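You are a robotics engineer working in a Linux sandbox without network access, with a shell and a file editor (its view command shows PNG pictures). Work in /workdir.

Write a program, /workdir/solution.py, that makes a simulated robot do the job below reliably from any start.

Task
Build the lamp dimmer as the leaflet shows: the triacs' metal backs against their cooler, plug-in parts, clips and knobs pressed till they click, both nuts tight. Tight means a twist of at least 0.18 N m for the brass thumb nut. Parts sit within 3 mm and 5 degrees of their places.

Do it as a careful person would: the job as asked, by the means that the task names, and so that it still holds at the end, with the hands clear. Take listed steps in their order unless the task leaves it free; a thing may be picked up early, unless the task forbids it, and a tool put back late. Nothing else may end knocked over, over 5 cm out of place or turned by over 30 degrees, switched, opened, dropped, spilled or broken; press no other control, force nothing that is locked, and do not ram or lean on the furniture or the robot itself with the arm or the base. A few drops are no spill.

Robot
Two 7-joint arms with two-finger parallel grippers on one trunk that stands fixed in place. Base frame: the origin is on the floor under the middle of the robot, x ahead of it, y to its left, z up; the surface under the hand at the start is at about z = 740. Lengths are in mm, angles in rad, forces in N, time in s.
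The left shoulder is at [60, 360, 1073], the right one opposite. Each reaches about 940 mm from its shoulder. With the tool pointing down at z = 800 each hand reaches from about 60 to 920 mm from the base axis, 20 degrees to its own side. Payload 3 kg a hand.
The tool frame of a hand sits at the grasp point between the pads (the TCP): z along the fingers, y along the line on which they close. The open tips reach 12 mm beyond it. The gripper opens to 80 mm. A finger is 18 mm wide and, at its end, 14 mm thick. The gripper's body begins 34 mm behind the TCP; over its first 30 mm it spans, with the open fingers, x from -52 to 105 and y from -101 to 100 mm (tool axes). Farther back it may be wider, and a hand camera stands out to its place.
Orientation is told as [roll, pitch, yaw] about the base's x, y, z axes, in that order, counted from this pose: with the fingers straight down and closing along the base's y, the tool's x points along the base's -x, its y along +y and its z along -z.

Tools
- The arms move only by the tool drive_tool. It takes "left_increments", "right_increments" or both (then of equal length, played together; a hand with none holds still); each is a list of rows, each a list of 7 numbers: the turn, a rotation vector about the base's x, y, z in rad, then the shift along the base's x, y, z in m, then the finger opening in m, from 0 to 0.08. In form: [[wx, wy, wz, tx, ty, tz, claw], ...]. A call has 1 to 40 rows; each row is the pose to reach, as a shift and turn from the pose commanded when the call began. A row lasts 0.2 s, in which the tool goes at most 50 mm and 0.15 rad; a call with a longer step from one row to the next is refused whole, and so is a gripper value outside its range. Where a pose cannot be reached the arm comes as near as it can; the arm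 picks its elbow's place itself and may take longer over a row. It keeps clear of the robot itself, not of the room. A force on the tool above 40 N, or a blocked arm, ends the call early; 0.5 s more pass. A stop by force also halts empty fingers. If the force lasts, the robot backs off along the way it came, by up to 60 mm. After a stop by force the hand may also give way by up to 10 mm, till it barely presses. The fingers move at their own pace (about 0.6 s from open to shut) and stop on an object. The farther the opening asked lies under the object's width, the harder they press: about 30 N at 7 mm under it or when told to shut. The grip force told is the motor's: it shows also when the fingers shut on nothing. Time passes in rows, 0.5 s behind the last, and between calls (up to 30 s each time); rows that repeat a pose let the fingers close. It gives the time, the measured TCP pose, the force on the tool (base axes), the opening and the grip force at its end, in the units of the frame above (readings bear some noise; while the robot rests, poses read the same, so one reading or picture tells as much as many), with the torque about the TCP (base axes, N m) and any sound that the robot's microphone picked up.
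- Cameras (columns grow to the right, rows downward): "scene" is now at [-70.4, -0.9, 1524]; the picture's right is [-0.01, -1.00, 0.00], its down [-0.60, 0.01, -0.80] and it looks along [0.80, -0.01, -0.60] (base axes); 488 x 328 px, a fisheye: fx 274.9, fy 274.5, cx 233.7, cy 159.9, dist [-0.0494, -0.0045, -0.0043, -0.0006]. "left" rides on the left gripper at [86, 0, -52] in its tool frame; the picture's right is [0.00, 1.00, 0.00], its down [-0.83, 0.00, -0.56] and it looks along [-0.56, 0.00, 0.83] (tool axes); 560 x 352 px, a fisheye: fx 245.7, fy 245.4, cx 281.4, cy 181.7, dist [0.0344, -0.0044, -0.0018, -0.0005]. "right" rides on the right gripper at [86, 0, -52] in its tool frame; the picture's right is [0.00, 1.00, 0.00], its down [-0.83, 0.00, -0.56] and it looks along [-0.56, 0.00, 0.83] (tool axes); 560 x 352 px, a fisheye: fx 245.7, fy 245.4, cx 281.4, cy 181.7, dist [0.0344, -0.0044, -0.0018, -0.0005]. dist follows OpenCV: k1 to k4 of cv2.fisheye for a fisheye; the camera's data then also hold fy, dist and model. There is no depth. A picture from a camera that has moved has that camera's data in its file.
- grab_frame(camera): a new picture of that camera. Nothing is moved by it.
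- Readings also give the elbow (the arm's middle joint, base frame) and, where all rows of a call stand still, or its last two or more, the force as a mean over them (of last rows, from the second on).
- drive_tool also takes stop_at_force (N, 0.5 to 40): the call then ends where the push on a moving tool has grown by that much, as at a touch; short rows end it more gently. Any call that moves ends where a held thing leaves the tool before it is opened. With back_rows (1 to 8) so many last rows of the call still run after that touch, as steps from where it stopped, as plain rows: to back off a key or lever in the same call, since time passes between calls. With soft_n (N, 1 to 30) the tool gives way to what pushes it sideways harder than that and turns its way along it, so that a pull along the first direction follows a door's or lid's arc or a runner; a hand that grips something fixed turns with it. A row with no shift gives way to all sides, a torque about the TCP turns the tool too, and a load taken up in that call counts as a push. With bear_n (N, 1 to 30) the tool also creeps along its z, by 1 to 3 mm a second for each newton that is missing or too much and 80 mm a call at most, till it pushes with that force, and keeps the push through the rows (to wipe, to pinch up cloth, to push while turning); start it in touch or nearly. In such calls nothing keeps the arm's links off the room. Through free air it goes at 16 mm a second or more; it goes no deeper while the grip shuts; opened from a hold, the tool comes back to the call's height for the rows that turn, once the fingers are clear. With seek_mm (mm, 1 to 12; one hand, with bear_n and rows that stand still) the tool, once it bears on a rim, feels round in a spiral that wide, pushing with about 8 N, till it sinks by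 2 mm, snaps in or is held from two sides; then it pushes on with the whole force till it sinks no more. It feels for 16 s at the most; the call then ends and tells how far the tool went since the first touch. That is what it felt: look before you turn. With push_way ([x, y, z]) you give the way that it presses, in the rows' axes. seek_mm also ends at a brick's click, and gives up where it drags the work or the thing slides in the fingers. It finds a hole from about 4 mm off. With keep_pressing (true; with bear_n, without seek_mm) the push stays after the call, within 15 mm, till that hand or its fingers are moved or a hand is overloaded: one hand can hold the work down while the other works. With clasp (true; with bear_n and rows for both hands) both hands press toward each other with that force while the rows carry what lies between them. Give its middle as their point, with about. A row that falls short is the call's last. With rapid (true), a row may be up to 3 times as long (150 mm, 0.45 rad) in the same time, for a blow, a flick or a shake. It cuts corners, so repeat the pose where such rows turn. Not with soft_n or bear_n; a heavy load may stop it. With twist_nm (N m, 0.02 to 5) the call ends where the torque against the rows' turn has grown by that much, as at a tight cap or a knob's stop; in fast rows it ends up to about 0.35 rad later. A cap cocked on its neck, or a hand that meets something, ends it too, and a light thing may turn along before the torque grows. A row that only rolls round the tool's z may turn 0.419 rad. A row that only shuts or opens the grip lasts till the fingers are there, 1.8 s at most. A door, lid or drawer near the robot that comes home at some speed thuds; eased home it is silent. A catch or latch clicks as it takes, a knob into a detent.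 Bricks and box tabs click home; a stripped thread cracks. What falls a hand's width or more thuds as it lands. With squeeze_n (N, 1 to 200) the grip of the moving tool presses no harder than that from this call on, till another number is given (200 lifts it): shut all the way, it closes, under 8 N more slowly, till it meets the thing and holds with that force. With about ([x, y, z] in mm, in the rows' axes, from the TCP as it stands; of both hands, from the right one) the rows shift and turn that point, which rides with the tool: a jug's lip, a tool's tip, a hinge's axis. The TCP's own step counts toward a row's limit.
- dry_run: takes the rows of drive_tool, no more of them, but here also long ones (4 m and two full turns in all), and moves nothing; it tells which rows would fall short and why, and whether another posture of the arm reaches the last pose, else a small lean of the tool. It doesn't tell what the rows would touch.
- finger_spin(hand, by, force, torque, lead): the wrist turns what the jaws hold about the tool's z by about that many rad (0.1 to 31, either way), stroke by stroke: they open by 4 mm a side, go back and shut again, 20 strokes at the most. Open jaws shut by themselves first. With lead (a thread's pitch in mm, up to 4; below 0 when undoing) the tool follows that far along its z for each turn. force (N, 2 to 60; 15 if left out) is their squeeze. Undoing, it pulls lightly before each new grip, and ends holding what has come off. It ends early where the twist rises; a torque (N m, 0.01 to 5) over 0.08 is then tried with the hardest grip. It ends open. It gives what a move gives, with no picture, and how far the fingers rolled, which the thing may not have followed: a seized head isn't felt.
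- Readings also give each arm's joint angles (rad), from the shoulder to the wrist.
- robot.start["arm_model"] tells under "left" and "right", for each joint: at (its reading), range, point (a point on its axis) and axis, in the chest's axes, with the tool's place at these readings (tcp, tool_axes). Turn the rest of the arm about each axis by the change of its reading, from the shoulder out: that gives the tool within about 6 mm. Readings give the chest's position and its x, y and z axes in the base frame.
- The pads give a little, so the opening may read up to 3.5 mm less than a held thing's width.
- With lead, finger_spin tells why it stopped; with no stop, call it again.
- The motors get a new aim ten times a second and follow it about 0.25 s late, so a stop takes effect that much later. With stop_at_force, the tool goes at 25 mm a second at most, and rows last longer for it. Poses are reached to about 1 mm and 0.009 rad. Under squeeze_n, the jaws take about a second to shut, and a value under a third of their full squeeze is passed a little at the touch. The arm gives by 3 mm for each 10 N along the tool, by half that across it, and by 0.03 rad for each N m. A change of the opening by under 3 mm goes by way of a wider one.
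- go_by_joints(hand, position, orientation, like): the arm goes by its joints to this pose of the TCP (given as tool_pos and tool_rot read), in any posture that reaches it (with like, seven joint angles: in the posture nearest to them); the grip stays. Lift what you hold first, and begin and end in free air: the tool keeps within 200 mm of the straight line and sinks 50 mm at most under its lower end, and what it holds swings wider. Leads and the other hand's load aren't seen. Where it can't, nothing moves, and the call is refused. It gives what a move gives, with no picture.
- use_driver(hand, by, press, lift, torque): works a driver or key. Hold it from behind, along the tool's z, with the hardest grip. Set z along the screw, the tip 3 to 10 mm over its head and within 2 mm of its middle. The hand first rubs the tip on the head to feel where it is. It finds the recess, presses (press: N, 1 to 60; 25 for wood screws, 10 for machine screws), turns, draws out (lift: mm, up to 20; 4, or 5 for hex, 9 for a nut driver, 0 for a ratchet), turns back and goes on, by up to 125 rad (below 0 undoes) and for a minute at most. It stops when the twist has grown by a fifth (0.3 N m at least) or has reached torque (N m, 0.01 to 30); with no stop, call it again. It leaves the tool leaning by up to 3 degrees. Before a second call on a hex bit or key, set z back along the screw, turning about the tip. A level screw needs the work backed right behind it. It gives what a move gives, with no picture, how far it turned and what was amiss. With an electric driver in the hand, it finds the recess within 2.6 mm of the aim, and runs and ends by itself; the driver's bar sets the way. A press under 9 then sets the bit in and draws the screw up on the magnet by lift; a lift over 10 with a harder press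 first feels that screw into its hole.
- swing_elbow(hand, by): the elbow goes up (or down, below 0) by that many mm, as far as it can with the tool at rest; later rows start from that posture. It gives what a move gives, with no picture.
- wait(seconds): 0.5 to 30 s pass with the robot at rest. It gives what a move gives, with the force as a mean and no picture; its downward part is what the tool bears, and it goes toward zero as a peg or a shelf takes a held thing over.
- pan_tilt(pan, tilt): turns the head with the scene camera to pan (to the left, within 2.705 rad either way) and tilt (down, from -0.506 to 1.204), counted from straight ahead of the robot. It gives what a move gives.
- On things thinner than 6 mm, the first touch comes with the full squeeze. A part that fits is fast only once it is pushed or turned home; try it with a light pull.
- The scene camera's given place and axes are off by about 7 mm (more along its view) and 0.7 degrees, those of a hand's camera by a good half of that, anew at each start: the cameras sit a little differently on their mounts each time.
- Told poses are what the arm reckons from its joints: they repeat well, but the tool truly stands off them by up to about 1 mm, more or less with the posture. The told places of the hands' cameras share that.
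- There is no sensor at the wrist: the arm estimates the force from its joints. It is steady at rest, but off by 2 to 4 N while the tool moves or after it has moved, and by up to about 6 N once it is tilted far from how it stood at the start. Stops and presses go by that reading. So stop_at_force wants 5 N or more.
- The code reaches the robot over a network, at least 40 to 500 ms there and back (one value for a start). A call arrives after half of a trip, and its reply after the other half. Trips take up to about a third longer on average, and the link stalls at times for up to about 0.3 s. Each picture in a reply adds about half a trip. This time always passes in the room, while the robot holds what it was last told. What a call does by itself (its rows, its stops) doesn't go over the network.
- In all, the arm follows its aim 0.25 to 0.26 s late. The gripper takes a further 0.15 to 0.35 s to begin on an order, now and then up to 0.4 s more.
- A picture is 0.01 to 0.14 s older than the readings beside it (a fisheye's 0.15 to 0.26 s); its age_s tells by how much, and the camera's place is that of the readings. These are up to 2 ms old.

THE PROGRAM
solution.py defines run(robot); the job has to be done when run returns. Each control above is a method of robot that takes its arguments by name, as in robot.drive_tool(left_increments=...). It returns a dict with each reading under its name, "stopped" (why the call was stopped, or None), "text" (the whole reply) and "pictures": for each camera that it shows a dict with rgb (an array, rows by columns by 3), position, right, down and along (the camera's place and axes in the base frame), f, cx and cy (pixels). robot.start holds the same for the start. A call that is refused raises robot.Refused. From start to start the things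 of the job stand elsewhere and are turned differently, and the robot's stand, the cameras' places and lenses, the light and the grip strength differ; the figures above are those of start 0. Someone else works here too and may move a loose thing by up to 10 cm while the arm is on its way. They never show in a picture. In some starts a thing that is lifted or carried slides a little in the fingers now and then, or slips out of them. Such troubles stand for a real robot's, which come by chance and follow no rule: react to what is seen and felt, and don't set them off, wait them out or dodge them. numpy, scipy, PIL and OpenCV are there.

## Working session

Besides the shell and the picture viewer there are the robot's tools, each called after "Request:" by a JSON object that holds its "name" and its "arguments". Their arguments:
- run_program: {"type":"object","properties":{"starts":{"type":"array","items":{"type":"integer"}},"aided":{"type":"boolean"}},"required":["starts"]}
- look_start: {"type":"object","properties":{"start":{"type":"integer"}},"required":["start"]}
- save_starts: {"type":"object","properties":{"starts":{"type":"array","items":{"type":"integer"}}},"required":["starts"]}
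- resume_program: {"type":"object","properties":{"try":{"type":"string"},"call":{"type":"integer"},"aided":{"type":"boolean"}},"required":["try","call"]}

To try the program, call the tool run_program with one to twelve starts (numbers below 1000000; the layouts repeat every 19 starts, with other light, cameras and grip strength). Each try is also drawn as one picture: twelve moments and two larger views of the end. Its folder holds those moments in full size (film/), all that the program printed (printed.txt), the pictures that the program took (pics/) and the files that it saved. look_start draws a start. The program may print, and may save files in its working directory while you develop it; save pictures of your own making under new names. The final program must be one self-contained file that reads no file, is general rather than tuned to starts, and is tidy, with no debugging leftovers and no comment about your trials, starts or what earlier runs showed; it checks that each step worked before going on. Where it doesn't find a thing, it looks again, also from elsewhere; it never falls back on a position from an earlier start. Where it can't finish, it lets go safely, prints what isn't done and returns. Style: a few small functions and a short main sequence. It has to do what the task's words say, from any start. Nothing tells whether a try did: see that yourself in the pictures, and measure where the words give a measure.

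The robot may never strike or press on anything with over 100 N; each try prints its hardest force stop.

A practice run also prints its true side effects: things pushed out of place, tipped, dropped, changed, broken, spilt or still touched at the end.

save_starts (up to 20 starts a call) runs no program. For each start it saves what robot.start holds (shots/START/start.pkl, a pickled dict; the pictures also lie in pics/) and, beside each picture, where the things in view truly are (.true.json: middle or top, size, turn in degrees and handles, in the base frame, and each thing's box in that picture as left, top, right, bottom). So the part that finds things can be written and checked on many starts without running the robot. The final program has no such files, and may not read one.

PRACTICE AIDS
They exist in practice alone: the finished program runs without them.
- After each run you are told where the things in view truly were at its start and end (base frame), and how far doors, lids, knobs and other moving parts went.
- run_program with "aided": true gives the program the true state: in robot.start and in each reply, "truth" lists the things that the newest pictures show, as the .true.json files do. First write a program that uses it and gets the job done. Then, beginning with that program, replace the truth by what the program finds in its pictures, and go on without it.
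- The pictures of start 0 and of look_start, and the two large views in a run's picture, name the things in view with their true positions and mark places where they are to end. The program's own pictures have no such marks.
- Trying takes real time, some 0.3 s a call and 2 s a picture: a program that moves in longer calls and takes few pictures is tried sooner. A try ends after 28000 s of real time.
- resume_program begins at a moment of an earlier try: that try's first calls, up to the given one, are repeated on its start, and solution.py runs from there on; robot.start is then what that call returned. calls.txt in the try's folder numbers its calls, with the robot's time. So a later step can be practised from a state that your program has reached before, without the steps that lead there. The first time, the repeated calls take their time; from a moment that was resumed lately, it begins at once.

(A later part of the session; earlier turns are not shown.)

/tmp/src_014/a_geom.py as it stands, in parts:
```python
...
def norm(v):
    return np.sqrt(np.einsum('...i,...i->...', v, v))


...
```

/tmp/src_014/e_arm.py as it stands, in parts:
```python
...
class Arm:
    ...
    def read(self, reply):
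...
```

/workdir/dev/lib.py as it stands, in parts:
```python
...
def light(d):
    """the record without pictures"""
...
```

```bash
cd /workdir && awk '/CAPAC/{n++} /COVER/{n=0} n>=1' runs/014_start1/log.txt | grep -v " grasp capa\| in_hand\|clear_h" | cut -c1-150 | head -90; echo; awk '/CAPAC/{n++} /COVER/{n=0} n>=1' runs/014_start7/log.txt | grep -v "clear_h" | cut -c1-150 | head -30
```

```text
[608] CAPACITOR [-21.  -11.    9.8]
[616]    100 study capac -2.6/0.26 [-773, -794, -888] true [48.8, 42.4, -11.0] tilt 90/107
[618]    101 study capac -2.9/0.16 [-1042, -1135, -1203] true [57.7, 46.5, -10.9] tilt 90/122
[623]    102 study capac 3.7/0.57 [2154, 1867] true [-0.3, -0.4, -0.2] tilt 90/91
[623]   NO PLAN
[623]   -- drag
[627]     push 5 N went 11.6 of 16.0  F [1. 0. 0.] w 0.0 stop 
[628]     bear {'bear_n': 7, 'push_way': [0, 0, -1], 'pace': 5}  [1. 0. 0.] ['stops so far: 1, the hardest at 40 N', 'stopped in row 5 (left hand): th
[629] TROUBLE the capacitor had no room to be taken
[637]    103 study capac 3.1/0.48 [1883, 1808] true [0.2, -0.3, 0.1] tilt 90/91
[640]    104 study capac 3.2/0.51 [1860, 1658] true [0.5, -0.1, -0.3] tilt 90/91
[640]   NO PLAN
[640]   -- drag
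[645]     push 5 N went 11.6 of 16.0  F [2. 1. 1.] w 0.0 stop 
[646]     bear {'bear_n': 7, 'push_way': [0, 0, -1], 'pace': 5}  [ 1. -0. -0.] ['stops so far: 2, the hardest at 40 N', 'stopped in row 4 (left hand):
[647] TROUBLE the capacitor had no room to be taken
[654]    105 study capac 3.6/0.59 [2200, 2037] true [0.4, 0.5, -0.2] tilt 90/91
[654]   NO PLAN
[654]   -- drag
[658]     push 5 N went 11.3 of 16.0  F [1. 0. 2.] w 0.0 stop 
[659]     bear {'bear_n': 7, 'push_way': [0, 0, -1], 'pace': 5}  [ 1. -0.  2.] ['stops so far: 3, the hardest at 40 N', 'stopped in row 4 (left hand):
[660] TROUBLE the capacitor had no room to be taken
[667]    106 study capac 3.6/0.58 [2169, 1954] true [0.0, -0.4, -0.2] tilt 90/90
[667]   NO PLAN
[667]   -- drag
[671]     push 5 N went 11.8 of 16.0  F [ 2. -0.  1.] w 0.0 stop 
[672]     bear {'bear_n': 7, 'push_way': [0, 0, -1], 'pace': 5}  [1. 1. 0.] ['stops so far: 3, the hardest at 40 N']
[673] TROUBLE the capacitor had no room to be taken
[680]    107 study capac -1.8/0.28 [-522, -551, -584] true [12.8, -39.2, -0.3] tilt 180/57
[682]    108 study capac -1.2/0.21 [-503, -589, -613] true [5.5, -34.9, -5.9] tilt 180/110
[715] SURVEY cove(-287,103) nut(264,-114) nut(275,-181) capa(-163,108) capa(-335,-70) knob(-254,-56) knob(-171,-31) chok(38,-4)
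[721]    109 study capac 3.7/0.54 [2158, 1933] true [0.4, -0.2, -0.4] tilt 90/90
[721]   NO PLAN
[731]   grasp w 25.9 of 26 F [1. 1. 0.] g 20
[732]   -- put_down
[734]     HEARD thud
[734] TROUBLE the left arm did not get there: stopped (left hand): the held thing left the tool; the commanded pose is now the measured one
[741]    112 study capac 3.8/0.66 [1869] true [-0.4, 0.3, -0.4] tilt 180/180
[741]   plan 2.9+2.3 left w10/19 tilt 10 [-1.  0. -8.] -> right w10 place tilt 10 [-2.  0. 23.]
[751]   grasp w 9.6 of 10 F [0. 0. 0.] g 20
[752]   -- hand_over
[757]     refused left x g g dq 0.03
[769]   grasp w 9.9 of 10 F [ 4. -1.  0.] g 20
[790]     push 7 N went 7.3 of 15.2 off [0.1 0.3 5.9] F [2. 0. 2.] w 9.6 stop 
[791]     push 15 N went 5.3 of 9.9 off [0.6 0.2 0.6] F [ 2. -1.  9.] w 9.6  snap
[795]    121 put_in capac 3.4/0.65 moved 0.5 mm 1.7 deg true [1.1, 0.5, -0.9] tilt 2/2
[795]   misfit [ 0.7 -0.1  1.1] 2.3 1.060317492402305
[795] CAPACITOR [ 21.  -11.    9.8]
[828] SURVEY cove(-286,103) capa(-149,76) nut(265,-114) nut(276,-182) knob(-254,-56) knob(-172,-31) chok(38,-4)
[834]    122 study capac 3.6/0.60 [2164, 2002] true [-0.2, 0.5, -0.5] tilt 90/89
[834]   NO PLAN
[844]   grasp w 25.6 of 26 F [1. 2. 0.] g 20
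[845]   -- put_down
[850]     push 6 N went 12.8 of 33.0 off [-105.1  125.4  -27. ] F [ 1. -1.  1.] w 25.6 stop 
[852] TROUBLE the capacitor had no room to be taken
[862]    125 study capac 3.8/0.58 [2173, 1957] true [0.3, -0.3, -0.1] tilt 90/90
[862]   plan 4.0+4.1 left w26/35 tilt 10 [-0. 12. -1.] -> right w10 place tilt 0 [-8.  0. 27.]
[871]   grasp w 25.6 of 26 F [0. 0. 2.] g 20
[872]   -- hand_over
[886]   grasp w 9.3 of 10 F [ 4. -0. -1.] g 20
[894] TROUBLE the capacitor was not carried on: stopped in row 1 (right hand): the force on the tool changed by as much as was asked; the commanded po
[897]   -- put_down
[901]     push 6 N went 12.3 of 33.0 off [  11.4 -219.4  -23.6] F [ 2. -1.  4.] w 9.6 stop 
[909]    132 study capac 3.5/0.56 [1957, 1769] true [-0.6, 0.0, -0.3] tilt 90/90
[909]   plan 4.3+4.0 right w26/35 tilt 10 [-0. 12. -1.] -> left w10 place tilt 0 [-8.  0. 27.]
[919]   grasp w 25.6 of 26 F [ 2. -1.  1.] g 20
[920]   -- hand_over
[924]     refused right x g g dq 0.02
[937]   grasp w 9.3 of 10 F [0. 0. 1.] g 20
[944] TROUBLE the capacitor was not carried on: stopped in row 1 (left hand): the force on the tool changed by as much as was asked; the commanded pos
[947]   -- put_down
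[952]     push 6 N went 11.5 of 33.0 off [-103.6  120.4  -22.9] F [2. 0. 1.] w 9.3 stop 
[959]    139 study capac 3.4/0.66 [1855, 1506] true [0.2, -0.3, -0.1] tilt 90/90
[959]   plan 4.3+4.1 right w26/35 tilt 10 [  0. -10.  -0.] -> left w10 place tilt 0 [-8.  0. 27.]
[970]   grasp w 25.9 of 26 F [1. 1. 3.] g 20
[971]   -- hand_over
[985]   grasp w 9.3 of 10 F [ 3. -1.  0.] g 20
[993] TROUBLE the capacitor was not carried on: stopped in row 1 (left hand): the force on the tool changed by as much as was asked; the commanded pos
[996]   -- put_down
[1001]     push 6 N went 11.2 of 33.0 off [-103.3  100.4  -22.5] F [1. 0. 1.] w 9.3 stop 
[1009]    146 study capac 3.5/0.69 [2001, 1738] true [-0.4, 0.3, -0.2] tilt 90/91
[1009]   plan 4.0+4.0 right w26/35 tilt 9 [  0. -10.  -0.] -> left w10 place tilt 0 [-8.  0. 27.]
[1020]   grasp w 25.9 of 26 F [ 3. -0.  2.] g 20
[1021]   -- hand_over
[1035]   grasp w 9.3 of 10 F [ 2. -1. -0.] g 20
[1061]     push 7 N went 2.9 of 15.2 off [ 1.3  0.7 10.3] F [ 0. -0.  0.] w 9.9 stop 
[1062]     push 15 N went 2.4 of 14.3 off [2.8 1.4 8. ] F [0. 0. 3.] w 9.9 stop 
[1063]     bear {'bear_n': 12, 'seek_mm': 3, 'push_way': [0, 0, -1], 'rest': 4} off [5.3 4.9 5. ] [-1. -2.  8.] ['stops so far: 3, the hardest at 40 N
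[1064]     push 7 N went -0.6 of 7.0 off [5.4 5.  5.6] F [-0. -0.  4.] w 9.9 stop 
[1065]     push 28 N went 4.9 of 13.6 off [7.3 5.6 0.7] F [-2.  2. 17.] w 10.2  

[544] CAPACITOR [-21.  -11.    9.8]
[550]    87 study capac 3.6/0.64 [2114, 1824] true [-0.0, -0.1, -0.3] tilt 90/89
[550]   plan 3.8+4.8 left w19/28 tilt 10 [ 3. 14. 10.] -> right w26 place tilt 10 [-0.  1. 27.]
[553]    88 grasp capac 3.5/0.57 moved 0.5 mm 0.4 deg true [-0.4, -0.1, -0.7] tilt 90/89
[555]    89 grasp capac 2.0/0.43 moved 0.5 mm 0.5 deg true [-0.4, -0.3, -0.1] tilt 90/89
[560]   grasp w 18.0 of 19 F [ 1. -1.  2.] g 28
[561]   -- hand_over
[568]    90 in_hand capac 3.1/0.60 moved 0.5 mm 3.3 deg true [0.0, -0.4, -0.1] tilt 20/19
[568] TROUBLE the capacitor cannot be handed over as it sits
[572]   -- put_down
[575]     push 6 N went 11.6 of 33.0 off [-99.3  80.6 -23.3] F [ 0. -1.  2.] w 18.0 stop 
[582]    91 study capac 3.7/0.69 [2190, 1904] true [-0.5, 0.4, -0.1] tilt 90/90
[582]   plan 3.0+2.4 right w26/35 tilt 10 [  0. -12.   3.] -> left w10 place tilt 20 [ 1.  0. 24.]
[586]    92 grasp capac 2.9/0.49 moved 0.7 mm 0.6 deg true [-0.0, 0.1, 0.1] tilt 90/91
[588]    93 grasp capac 3.2/0.59 moved 0.8 mm 2.2 deg true [0.6, -0.0, 0.4] tilt 90/91
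[591]   grasp w 25.5 of 26 F [ 1. -1. -0.] g 28
[592]   -- hand_over
[594]     HEARD thud
[594] TROUBLE the right arm did not get there: stopped (right hand): the held thing left the tool; the commanded pose is now the measured one
[601]    94 study capac 3.2/0.64 [1956] true [-0.2, 0.1, -0.1] tilt 80/80
[601]   plan 2.6+4.9 right w19/28 tilt 22 [ 0. 12. 10.] -> left w26 place tilt 10 [ 0. -3. 26.]
[606]    95 grasp capac 3.7/0.69 moved 0.8 mm 0.7 deg true [0.5, 0.3, -0.5] tilt 80/80
[608]    96 grasp capac 3.6/0.58 moved 0.4 mm 2.2 deg true [0.4, -0.0, -0.2] tilt 80/78
[613]   grasp w 18.0 of 19 F [-1. -3. -0.] g 28
[614]   -- hand_over
[620]    97 in_hand capac 2.7/0.59 moved 0.6 mm 5.6 deg true [-0.1, -0.5, 0.1] tilt 59/60
[622]    98 grasp capac 2.9/0.58 moved 0.5 mm 4.0 deg true [0.3, -1.2, 0.0] tilt 59/60
[624]    99 grasp capac 3.0/0.67 moved 0.2 mm 1.2 deg true [-0.5, -0.1, -0.0] tilt 59/60
[629]   grasp w 25.2 of 26 F [2. 0. 2.] g 28
[635]    100 in_hand capac 3.2/0.64 moved 0.3 mm 1.5 deg true [0.8, -0.2, 0.5] tilt 1/1
```

```bash
cd /workdir && cat > /tmp/t2.py <<'EOF'
exec(open('/workdir/dev/lib.py').read())
for d in sorted(glob.glob('runs/01[34]_*')):
    start,L=light(d)
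    for i,(name,kw,r) in enumerate(L):
        if isinstance(r,str): continue
        if r.get('stopped') and 'limit at 40' in r['stopped']: print(d,i,name,'40N',{k:v for k,v in kw.items() if 'incr' not in k})
        if name=='drive_tool' and kw.get('bear_n')==7:
            h='left' if 'left_increments' in kw else 'right'; a,b=L[i-1][2],r; p=np.array(a[h+'_tool_pos'])
            t=min(a['truth'],key=lambda t:norm(p-t['centre'])); u=min([x for x in b['truth'] if x['name']==t['name']],key=lambda x:norm(np.array(x['centre'])-t['centre']))
            print(d[5:],i,t['name'],t['centre'],'hand',(np.array(b[h+'_tool_pos'])-p).round(),'part',np.array(u['centre'])-t['centre'],u['yaw']-t['yaw'],a[h+'_ft_force'],b[h+'_ft_force'],np.degrees(b[h+'_tool_rot']).round())
EOF
python3 /tmp/t2.py
```

```text
013_start16 392 ring choke [547.0, 174.0, 755.0] hand [ 22. -18.  -3.] part [ 2. -1.  0.] 31.0 [2.8, 1.1, 1.1] [0.4, 2.8, 5.9] [ -0.   0. 180.]
013_start3 170 power triac [686.0, 2.0, 750.0] hand [-6. 12.  0.] part [-2.  7.  0.] 0.0 [0.8, -1.7, 1.2] [1.4, -3.9, 5.2] [ -0.  -0. -15.]
013_start3 185 power triac [683.0, 9.0, 750.0] hand [13. -4. -0.] part [ 4. -1.  0.] 0.0 [1.1, 0.5, 0.7] [-4.7, 2.1, 9.9] [ -0.  -0. 165.]
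013_start3 196 power triac [687.0, 8.0, 750.0] hand [11. -8. -0.] part [ 5. -2.  0.] 0.0 [-0.1, 0.5, 1.6] [-2.8, 2.6, 8.5] [ 0.  0. 75.]
runs/013_start3 371 drive_tool 40N {'squeeze_n': 30}
runs/013_start9 982 finger_spin 40N {'hand': 'right', 'by': 25, 'force': 20, 'torque': 0.3, 'lead': 1}
014_start0 492 ring choke [558.0, 356.0, 755.0] hand [-23.  39.  -6.] part [-8. 15. -2.] 87.0 [0.4, -1.3, 3.1] [1.5, -1.5, 3.3] [   0.   -0. -180.]
014_start0 505 ring choke [546.0, 371.0, 752.0] hand [-13.  69. -15.] part [-5.  8. -5.] -78.0 [1.0, 0.0, 2.0] [1.5, -1.2, 0.9] [ 0.  0. 75.]
014_start0 557 ring choke [541.0, 379.0, 747.0] hand [-12.  69. -12.] part [-1.  3.  0.] -1.0 [-0.4, -0.9, 2.9] [0.8, -3.5, 0.7] [-0. -0. -0.]
014_start0 611 ring choke [540.0, 382.0, 747.0] hand [-12.  69. -12.] part [-1.  4.  0.] 0.0 [0.5, -1.0, 2.4] [0.1, -0.4, 1.4] [-0. -0. -0.]
014_start0 665 ring choke [539.0, 386.0, 747.0] hand [-12.  68. -11.] part [1. 3. 0.] 0.0 [1.8, -1.8, 1.9] [1.2, -1.3, 2.5] [ 0.  0. 15.]
014_start0 718 ring choke [540.0, 389.0, 747.0] hand [-8. 45. -6.] part [0. 4. 0.] -1.0 [0.6, -3.0, 2.9] [-0.8, -3.0, 2.2] [0. 0. 0.]
014_start1 466 ring choke [700.0, -75.0, 785.0] hand [-2. 14. -0.] part [0. 3. 1.] -1.0 [2.9, -0.7, 3.1] [2.1, -4.5, 5.7] [  0.  -0. -15.]
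014_start1 487 ring choke [700.0, -74.0, 785.0] hand [-14.   1.   1.] part [-7.  1.  1.] -5.0 [1.7, -0.1, 3.5] [4.2, 1.0, 8.4] [ -0.   0. 180.]
014_start1 505 ring choke [694.0, -73.0, 786.0] hand [14.  0. -1.] part [ 6.  0. -1.] 10.0 [0.3, -0.5, 4.1] [-0.3, -0.2, 7.8] [  0.   0. 165.]
runs/014_start1 627 drive_tool 40N {'bear_n': 7, 'push_way': [0, 0, -1]}
014_start1 627 mains capacitor [604.0, 258.0, 753.0] hand [ 7. 10.  0.] part [4. 3. 0.] -1.0 [0.9, 0.3, 0.0] [1.1, 0.4, 0.1] [   0.    0. -180.]
runs/014_start1 645 drive_tool 40N {'bear_n': 7, 'push_way': [0, 0, -1]}
014_start1 645 mains capacitor [608.0, 261.0, 753.0] hand [10.  7.  0.] part [4. 3. 0.] 0.0 [1.8, 1.3, 0.7] [0.6, -0.3, -0.1] [  0.   0. 180.]
runs/014_start1 658 drive_tool 40N {'bear_n': 7, 'push_way': [0, 0, -1]}
014_start1 658 mains capacitor [612.0, 264.0, 753.0] hand [5. 9. 0.] part [2. 2. 0.] 0.0 [0.9, 0.0, 1.7] [0.9, -0.2, 2.4] [  0.   0. -15.]
014_start1 671 mains capacitor [614.0, 266.0, 753.0] hand [12. 69. -8.] part [20. 35.  8.] 51.0 [1.5, -0.4, 0.9] [1.1, 1.3, 0.5] [ -0.   0. -45.]
014_start4 314 ring choke [492.0, 57.0, 755.0] hand [-35.  59.  -3.] part [-46.   0.  -3.] 54.0 [1.2, -0.5, -0.5] [2.5, -3.8, 4.8] [-0.  0. 45.]
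```

```bash
cd /workdir && for k in choke capac fuse; do for f in runs/01[34]_*/log.txt; do grep -B1 -A2 "push 7 N" $f | awk -v k=$k -v f=${f:5:11} '/in_hand/{l=$0; n=0; ok=($4 ~ k); s=""} /push|bear/{ if(ok){ s=s" | "$3$4" "($6)" "($NF=="snap"?"SNAP":"") } } /^--/{ if(ok){sub(/.*in_hand/,"",l); print f,l,s}; ok=0 } END{if(ok){sub(/.*in_hand/,"",l); print f,l,s}}'; done; done | sed 's/moved//; s/true//' | cut -c1-175
```

```text
013_start12  choke 2.4/0.51  0.1 mm 1.2 deg  [0.5, 0.0, 0.3] tilt 6/1  | 7N 6.6  | 15N 0.6  | {'bear_n':12, 3, 
013_start12  choke 2.5/0.53  1.1 mm 1.8 deg  [0.7, 0.6, 0.5] tilt 5/2  | 7N 7.3  | 15N 5.0 SNAP
013_start16  choke 2.2/0.49  0.6 mm 0.7 deg  [-0.3, 1.5, 1.0] tilt 6/0  | 7N 6.7  | 15N 5.5 SNAP
013_start16  choke 2.3/0.46  0.1 mm 0.4 deg  [0.5, -0.8, 0.1] tilt 1/0  | 7N 7.5  | 15N 4.4  | 28N 1.6 SNAP
013_start3/  choke 2.0/0.38  0.7 mm 0.8 deg  [-0.1, -1.5, 2.6] tilt 5/1  | 7N 7.5  | 15N 1.1  | {'bear_n':12, 3,  | 7N 0.0  | 28N 0.9 SNAP
013_start3/  choke 2.3/0.52  0.9 mm 0.9 deg  [-1.6, 1.8, 2.4] tilt 2/1  | 7N 6.6  | 15N 6.7  | 28N 2.0 SNAP
013_start7/  choke 2.2/0.46  0.1 mm 1.2 deg  [-0.0, -0.5, 0.2] tilt 1/1  | 7N 6.6  | 15N 5.4 SNAP
013_start7/  choke 1.6/0.45  0.2 mm 1.8 deg  [-1.0, 0.1, 0.8] tilt 3/2  | 7N 6.0  | 15N 1.0  | {'bear_n':12, 3, 
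013_start9/  choke 1.8/0.47  0.5 mm 0.5 deg  [0.4, -0.9, -0.1] tilt 2/0  | 7N 7.7  | 15N 4.3 SNAP
013_start9/  choke 1.8/0.49  0.6 mm 0.4 deg  [-0.2, -0.1, -0.9] tilt 0/0  | 7N 7.7  | 15N 3.9 SNAP
014_start0/  choke 1.9/0.51  0.3 mm 0.6 deg  [0.2, 0.7, 0.3] tilt 1/0  | 7N 8.2  | 15N 5.7 SNAP
014_start1/  choke 1.9/0.52  0.4 mm 2.0 deg  [1.1, -0.5, 0.4] tilt 0/2  | 7N 7.1  | 15N 0.5  | {'bear_n':12, 3, 
014_start1/  choke 1.5/0.46  0.3 mm 1.7 deg  [0.6, 0.4, -0.4] tilt 5/2  | 7N 4.7  | 15N 0.5  | {'bear_n':12, 3,  | 7N 0.0  | 28N 0.3 
014_start3/  choke 1.6/0.52  0.6 mm 1.1 deg  [0.4, 2.7, 0.4] tilt 2/1  | 7N 7.8  | 15N 5.3 SNAP
014_start3/  choke 1.5/0.51  0.4 mm 1.5 deg  [0.1, 0.9, 0.5] tilt 3/1  | 7N 7.0  | 15N 6.4 SNAP
014_start4/  choke 2.1/0.50  0.3 mm 0.7 deg  [0.6, -1.0, 0.1] tilt 1/1  | 7N 7.8  | 15N 3.9  | 28N 2.4 SNAP
014_start4/  choke 1.7/0.58  0.4 mm 0.9 deg  [0.7, -0.2, 0.2] tilt 3/1  | 7N 6.2  | 15N 6.0 SNAP
014_start7/  choke 2.0/0.43  0.4 mm 0.9 deg  [0.1, -0.5, -0.0] tilt 2/1  | 7N 6.9  | 15N 5.6 SNAP
014_start7/  choke 2.0/0.52  0.5 mm 1.4 deg  [0.6, 0.0, 0.8] tilt 2/1  | 7N 9.4  | 15N 3.6 SNAP
014_start9/  choke 2.4/0.48  0.3 mm 1.6 deg  [-0.7, -2.6, 3.2] tilt 6/2  | 7N 4.8  | 15N 7.4 SNAP
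014_start9/  choke 2.2/0.55  0.3 mm 0.5 deg  [0.8, 0.1, 0.4] tilt 3/1  | 7N 8.8  | 15N 4.2 SNAP
013_start12  capac 2.3/0.38  0.3 mm 1.7 deg  [0.5, -0.6, 0.1] tilt 3/2  | 7N 4.4  | 15N 8.4 SNAP
013_start12  capac 2.6/0.40  0.2 mm 0.5 deg  [1.5, -0.7, -0.1] tilt 4/0  | 7N 5.4  | 15N 1.8  | {'bear_n':12, 3, 
013_start16  capac 3.0/0.52  0.4 mm 0.2 deg  [0.4, -0.1, 0.3] tilt 1/0  | 7N 6.9  | 15N 5.9 SNAP
013_start3/  capac 2.4/0.36  0.2 mm 0.5 deg  [-1.2, 0.3, -0.0] tilt 1/0  | 7N 8.2  | 15N 4.5 SNAP
013_start9/  capac 2.7/0.57  0.6 mm 1.7 deg  [-1.9, -0.7, -0.2] tilt 2/2  | 7N 6.6  | 15N 6.0 SNAP
013_start9/  capac 2.7/0.42  0.7 mm 1.5 deg  [-1.4, -0.8, -1.3] tilt 2/1  | 7N 5.8  | 15N 6.1 SNAP
014_start0/  capac 2.7/0.47  0.2 mm 0.1 deg  [0.7, -0.2, 0.6] tilt 2/0  | 7N 7.3  | 15N 2.4  | {'bear_n':12, 3, 
014_start0/  capac 3.4/0.50  0.5 mm 0.1 deg  [0.1, 1.7, 0.0] tilt 3/1  | 7N 6.0  | 15N 6.2 SNAP
014_start1/  capac 3.0/0.47  0.6 mm 0.5 deg  [0.5, -0.1, -0.3] tilt 2/0  | 7N 7.3  | 15N 5.3 SNAP
014_start1/  capac 1.6/0.30  2.0 mm 0.8 deg  [1.6, -1.7, 0.3] tilt 42/1  | 7N 2.9  | 15N 2.4  | {'bear_n':12, 3,  | 7N -0.6  | 28N 4.9 
014_start3/  capac 3.2/0.47  0.5 mm 0.7 deg  [-0.9, -1.1, -1.2] tilt 1/1  | 7N 5.8  | 15N 6.4 SNAP
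014_start3/  capac 2.6/0.42  1.4 mm 1.0 deg  [-0.3, -0.2, 0.4] tilt 3/1  | 7N 7.4  | 15N 4.7 SNAP
014_start4/  capac 2.0/0.50  0.4 mm 1.8 deg  [-0.1, -0.6, -0.1] tilt 6/2  | 7N 8.3  | 15N 4.4 SNAP
014_start4/  capac 2.5/0.51  0.8 mm 1.4 deg  [0.1, -0.9, -0.8] tilt 2/1  | 7N 12.1  | 15N 0.9 SNAP
014_start7/  capac 2.6/0.41  0.5 mm 0.3 deg  [-0.9, -0.6, 0.8] tilt 5/0  | 7N 9.3  | 15N 2.7 SNAP
014_start7/  capac 2.5/0.40  0.3 mm 0.3 deg  [0.4, 0.2, -0.7] tilt 3/0  | 7N 8.7  | 15N 3.5 SNAP
014_start9/  capac 2.5/0.39  0.5 mm 0.8 deg  [-0.1, 0.3, 0.5] tilt 4/1  | 7N 7.1  | 15N 5.4 SNAP
014_start9/  capac 3.1/0.42  1.2 mm 0.4 deg  [-0.3, 1.6, -0.8] tilt 10/1  | 7N 8.2  | 15N 3.1  | 28N 1.2 
013_start12  fuse 2.1/0.52  0.7 mm 0.4 deg  [0.7, -0.7, -1.4] tilt 4/0  | 7N 6.0  | 15N 5.3 SNAP
013_start16  fuse 0.9/0.52  0.4 mm 0.2 deg  [-0.3, -0.4, -0.5] tilt 0/0  | 7N 7.7  | 15N 5.1 SNAP
013_start3/  fuse 0.9/0.49  0.9 mm 1.8 deg  [-0.6, 0.6, 0.1] tilt 1/1  | 7N 7.3  | 15N 5.3 SNAP
013_start9/  fuse 1.3/0.41  0.3 mm 0.4 deg  [-0.3, -0.1, -0.8] tilt 1/0  | 7N 3.6  | 15N 2.1  | {'bear_n':12, 3,  | 7N 0.3  | 28N 5.9 SNAP
014_start0/  fuse 2.3/0.60  0.6 mm 0.4 deg  [-0.9, -0.9, 0.3] tilt 1/0  | 7N 7.0  | 15N 5.7 SNAP
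014_start1/  fuse 2.2/0.68  0.7 mm 1.0 deg  [0.9, 0.9, -0.5] tilt 1/0  | 7N 6.1  | 15N 6.3 SNAP
014_start3/  fuse 2.5/0.61  0.3 mm 0.4 deg  [0.4, 1.0, 0.7] tilt 1/0  | 7N 8.9  | 15N 0.2  | {'bear_n':12, 3,  | 7N 0.2  | 28N 0.6 
014_start4/  fuse 1.3/0.59  0.4 mm 0.6 deg  [-0.4, -0.2, -0.4] tilt 2/1  | 7N 6.8  | 15N 4.1  | 28N 4.0 SNAP
014_start7/  fuse 2.5/0.48  0.7 mm 2.1 deg  [0.0, 2.0, 0.3] tilt 6/3  | 7N 5.5  | 15N 0.3  | {'bear_n':12, 3,  | 7N 0.0  | 28N 0.3 
014_start9/  fuse 2.2/0.65  0.5 mm 0.6 deg  [0.4, 0.3, 0.1] tilt 3/1  | 7N 11.1  | 15N 2.1 SNAP
```

```bash
cd /workdir && cat > /tmp/t2.py <<'EOF'
exec(open('/workdir/dev/lib.py').read())
for d in sorted(glob.glob('runs/01[1234]_*')):
    if not os.path.exists(d+'/record.bin'): continue
    start,L=light(d); g={}
    for i,(name,kw,r) in enumerate(L):
        if isinstance(r,str) or name=='grab_frame': continue
        h='left' if 'left_increments' in kw or kw.get('hand')=='left' else 'right'
        if kw.get('squeeze_n')==30: g[h]=(i,r['time'],np.array(r[h+'_tool_pos']),r[h+'_width'])
        if 'left the tool' in (r.get('stopped') or ''):
            p=np.array(r[h+'_tool_pos']); t=min(L[g[h][0]][2]['truth'],key=lambda t:norm(g[h][2]-t['centre']))
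            print(d[5:],i,i-g[h][0],name,t['name'],'dt %.1f'%(r['time']-g[h][1]),'moved',(p-g[h][2]).round(),'w',g[h][3],r[h+'_width'])
EOF
python3 /tmp/t2.py; grep -A8 "28 N.*  $\|28 N.*stop $" runs/014_start[379]/log.txt | cut -c1-170 | head -40
```

```text
013_start0 47 1 drive_tool dimmer board dt 2.4 moved [-0.  0. 75.] w 9.8 0.0
013_start0 102 2 go_by_joints dimmer board dt 4.2 moved [-106.  240.  109.] w 9.8 0.0
013_start12 1062 1 drive_tool brass thumb nut dt 2.6 moved [ 1.  1. 83.] w 24.3 0.0
013_start12 1113 1 drive_tool brass thumb nut dt 2.7 moved [ 2.  0. 82.] w 24.8 3.7
013_start16 50 3 go_by_joints dimmer board dt 5.6 moved [-44. 149. 127.] w 9.6 0.0
013_start9 303 1 drive_tool ring choke dt 2.1 moved [-1. -1. 75.] w 27.2 0.0
013_start9 788 1 drive_tool brass thumb nut dt 1.5 moved [ 0.  0. 38.] w 24.2 0.0
013_start9 1003 1 drive_tool brass thumb nut dt 1.4 moved [ 1.  0. 33.] w 24.8 0.0
013_start9 1053 1 drive_tool brass thumb nut dt 1.5 moved [ 2. -1. 33.] w 25.0 0.0
013_start9 1071 1 drive_tool brass thumb nut dt 1.4 moved [ 0.  0. 33.] w 25.0 0.0
014_start0 48 2 go_by_joints dimmer board dt 2.8 moved [ 0. -1. 76.] w 9.8 0.0
014_start0 103 2 go_by_joints dimmer board dt 3.1 moved [-3. 13. 75.] w 9.8 0.0
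014_start1 733 3 go_by_joints mains capacitor dt 6.3 moved [-135.  -54.  134.] w 25.9 0.0
014_start7 593 3 go_by_joints mains capacitor dt 6.6 moved [  -2. -111.  196.] w 25.5 1.0
014_start9 407 3 go_by_joints plug-in fuse dt 9.4 moved [   5. -406.  138.] w 17.0 0.0
014_start9 698 2 go_by_joints brass thumb nut dt 3.0 moved [-0. -1. 80.] w 24.2 0.0
014_start9 718 3 go_by_joints brass thumb nut dt 6.0 moved [177. 405. 143.] w 24.5 0.0
runs/014_start3/log.txt:[478]     push 28 N went 0.6 of 11.1 off [-2.4 -1.7  2.5] F [2. 2. 3.] w 23.5 stop 
runs/014_start3/log.txt-[482]    75 put_in fuse 1.2/0.52 moved 2.7 mm 1.9 deg true [-0.5, -0.4, 0.9] tilt 1/3
runs/014_start3/log.txt-[482]   misfit [ 0.2 -0.8  2.3] 3.3 2.340815492544266
runs/014_start3/log.txt-[482]   -- press_home
runs/014_start3/log.txt-[489]     push 15 N went 11.9 of 16.0  F [1. 0. 8.] w 0.0  snap
runs/014_start3/log.txt-[490] CAPACITOR [-21.  -11.    9.8]
runs/014_start3/log.txt-[496]    76 study capac 4.0/0.76 [2316, 1985] true [-0.1, 0.2, 0.1] tilt 90/90
runs/014_start3/log.txt-[496]   plan 3.2+1.9 right w26/35 tilt 20 [-0. 12.  5.] -> left w10 place tilt 10 [ 2.  0. 23.]
runs/014_start3/log.txt-[502]    77 grasp capac 3.5/0.77 moved 0.6 mm 0.4 deg true [-0.6, -0.2, -0.1] tilt 90/90
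--
runs/014_start7/log.txt:[532]     push 28 N went 0.3 of 11.9 off [-0.1 -2.8  3.6] F [-3. -7. 21.] w 23.5  
runs/014_start7/log.txt-[536]    86 put_in fuse 2.8/0.54 moved 2.3 mm 3.3 deg true [-1.1, -0.2, -0.2] tilt 1/4
runs/014_start7/log.txt-[536]   misfit [ 1.1 -0.7  3.7] 4.9 3.664737260281754
runs/014_start7/log.txt-[536]   -- press_home
runs/014_start7/log.txt-[543]     push 15 N went 11.5 of 16.0  F [-3. -4.  9.] w 0.0  snap
runs/014_start7/log.txt-[544] CAPACITOR [-21.  -11.    9.8]
runs/014_start7/log.txt-[550]    87 study capac 3.6/0.64 [2114, 1824] true [-0.0, -0.1, -0.3] tilt 90/89
runs/014_start7/log.txt-[550]   plan 3.8+4.8 left w19/28 tilt 10 [ 3. 14. 10.] -> right w26 place tilt 10 [-0.  1. 27.]
runs/014_start7/log.txt-[553]    88 grasp capac 3.5/0.57 moved 0.5 mm 0.4 deg true [-0.4, -0.1, -0.7] tilt 90/89
--
runs/014_start9/log.txt:[629]     push 28 N went 1.2 of 10.2 off [1.1 0.9 0.9] F [-10.  -6.  27.] w 9.5  
runs/014_start9/log.txt-[633]    99 put_in capac 2.5/0.31 moved 1.2 mm 0.5 deg true [0.2, 2.2, 0.7] tilt 10/1
runs/014_start9/log.txt-[633]   misfit [0.2 0.1 1.3] 0.8 1.2851939342587002
runs/014_start9/log.txt-[633]   -- press_home
runs/014_start9/log.txt-[639]     push 15 N went 11.8 of 16.0  F [-3. -3.  9.] w 0.0  snap
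runs/014_start9/log.txt-[640] COVER [ 0.   0.  -9.8]
runs/014_start9/log.txt-[645]    100 study cover 1.7/0.55 [2102] true [0.0, -0.2, 0.3] tilt 0/0
runs/014_start9/log.txt-[645]   plan 1.7+1.5 left w12/21 tilt 10 [-4.  5. 90.] place tilt 10 [-4.  5. 90.]
runs/014_start9/log.txt-[648]    101 grasp cover 2.4/0.54 moved 0.5 mm 0.4 deg true [-0.3, -0.6, 0.4] tilt 0/0
```

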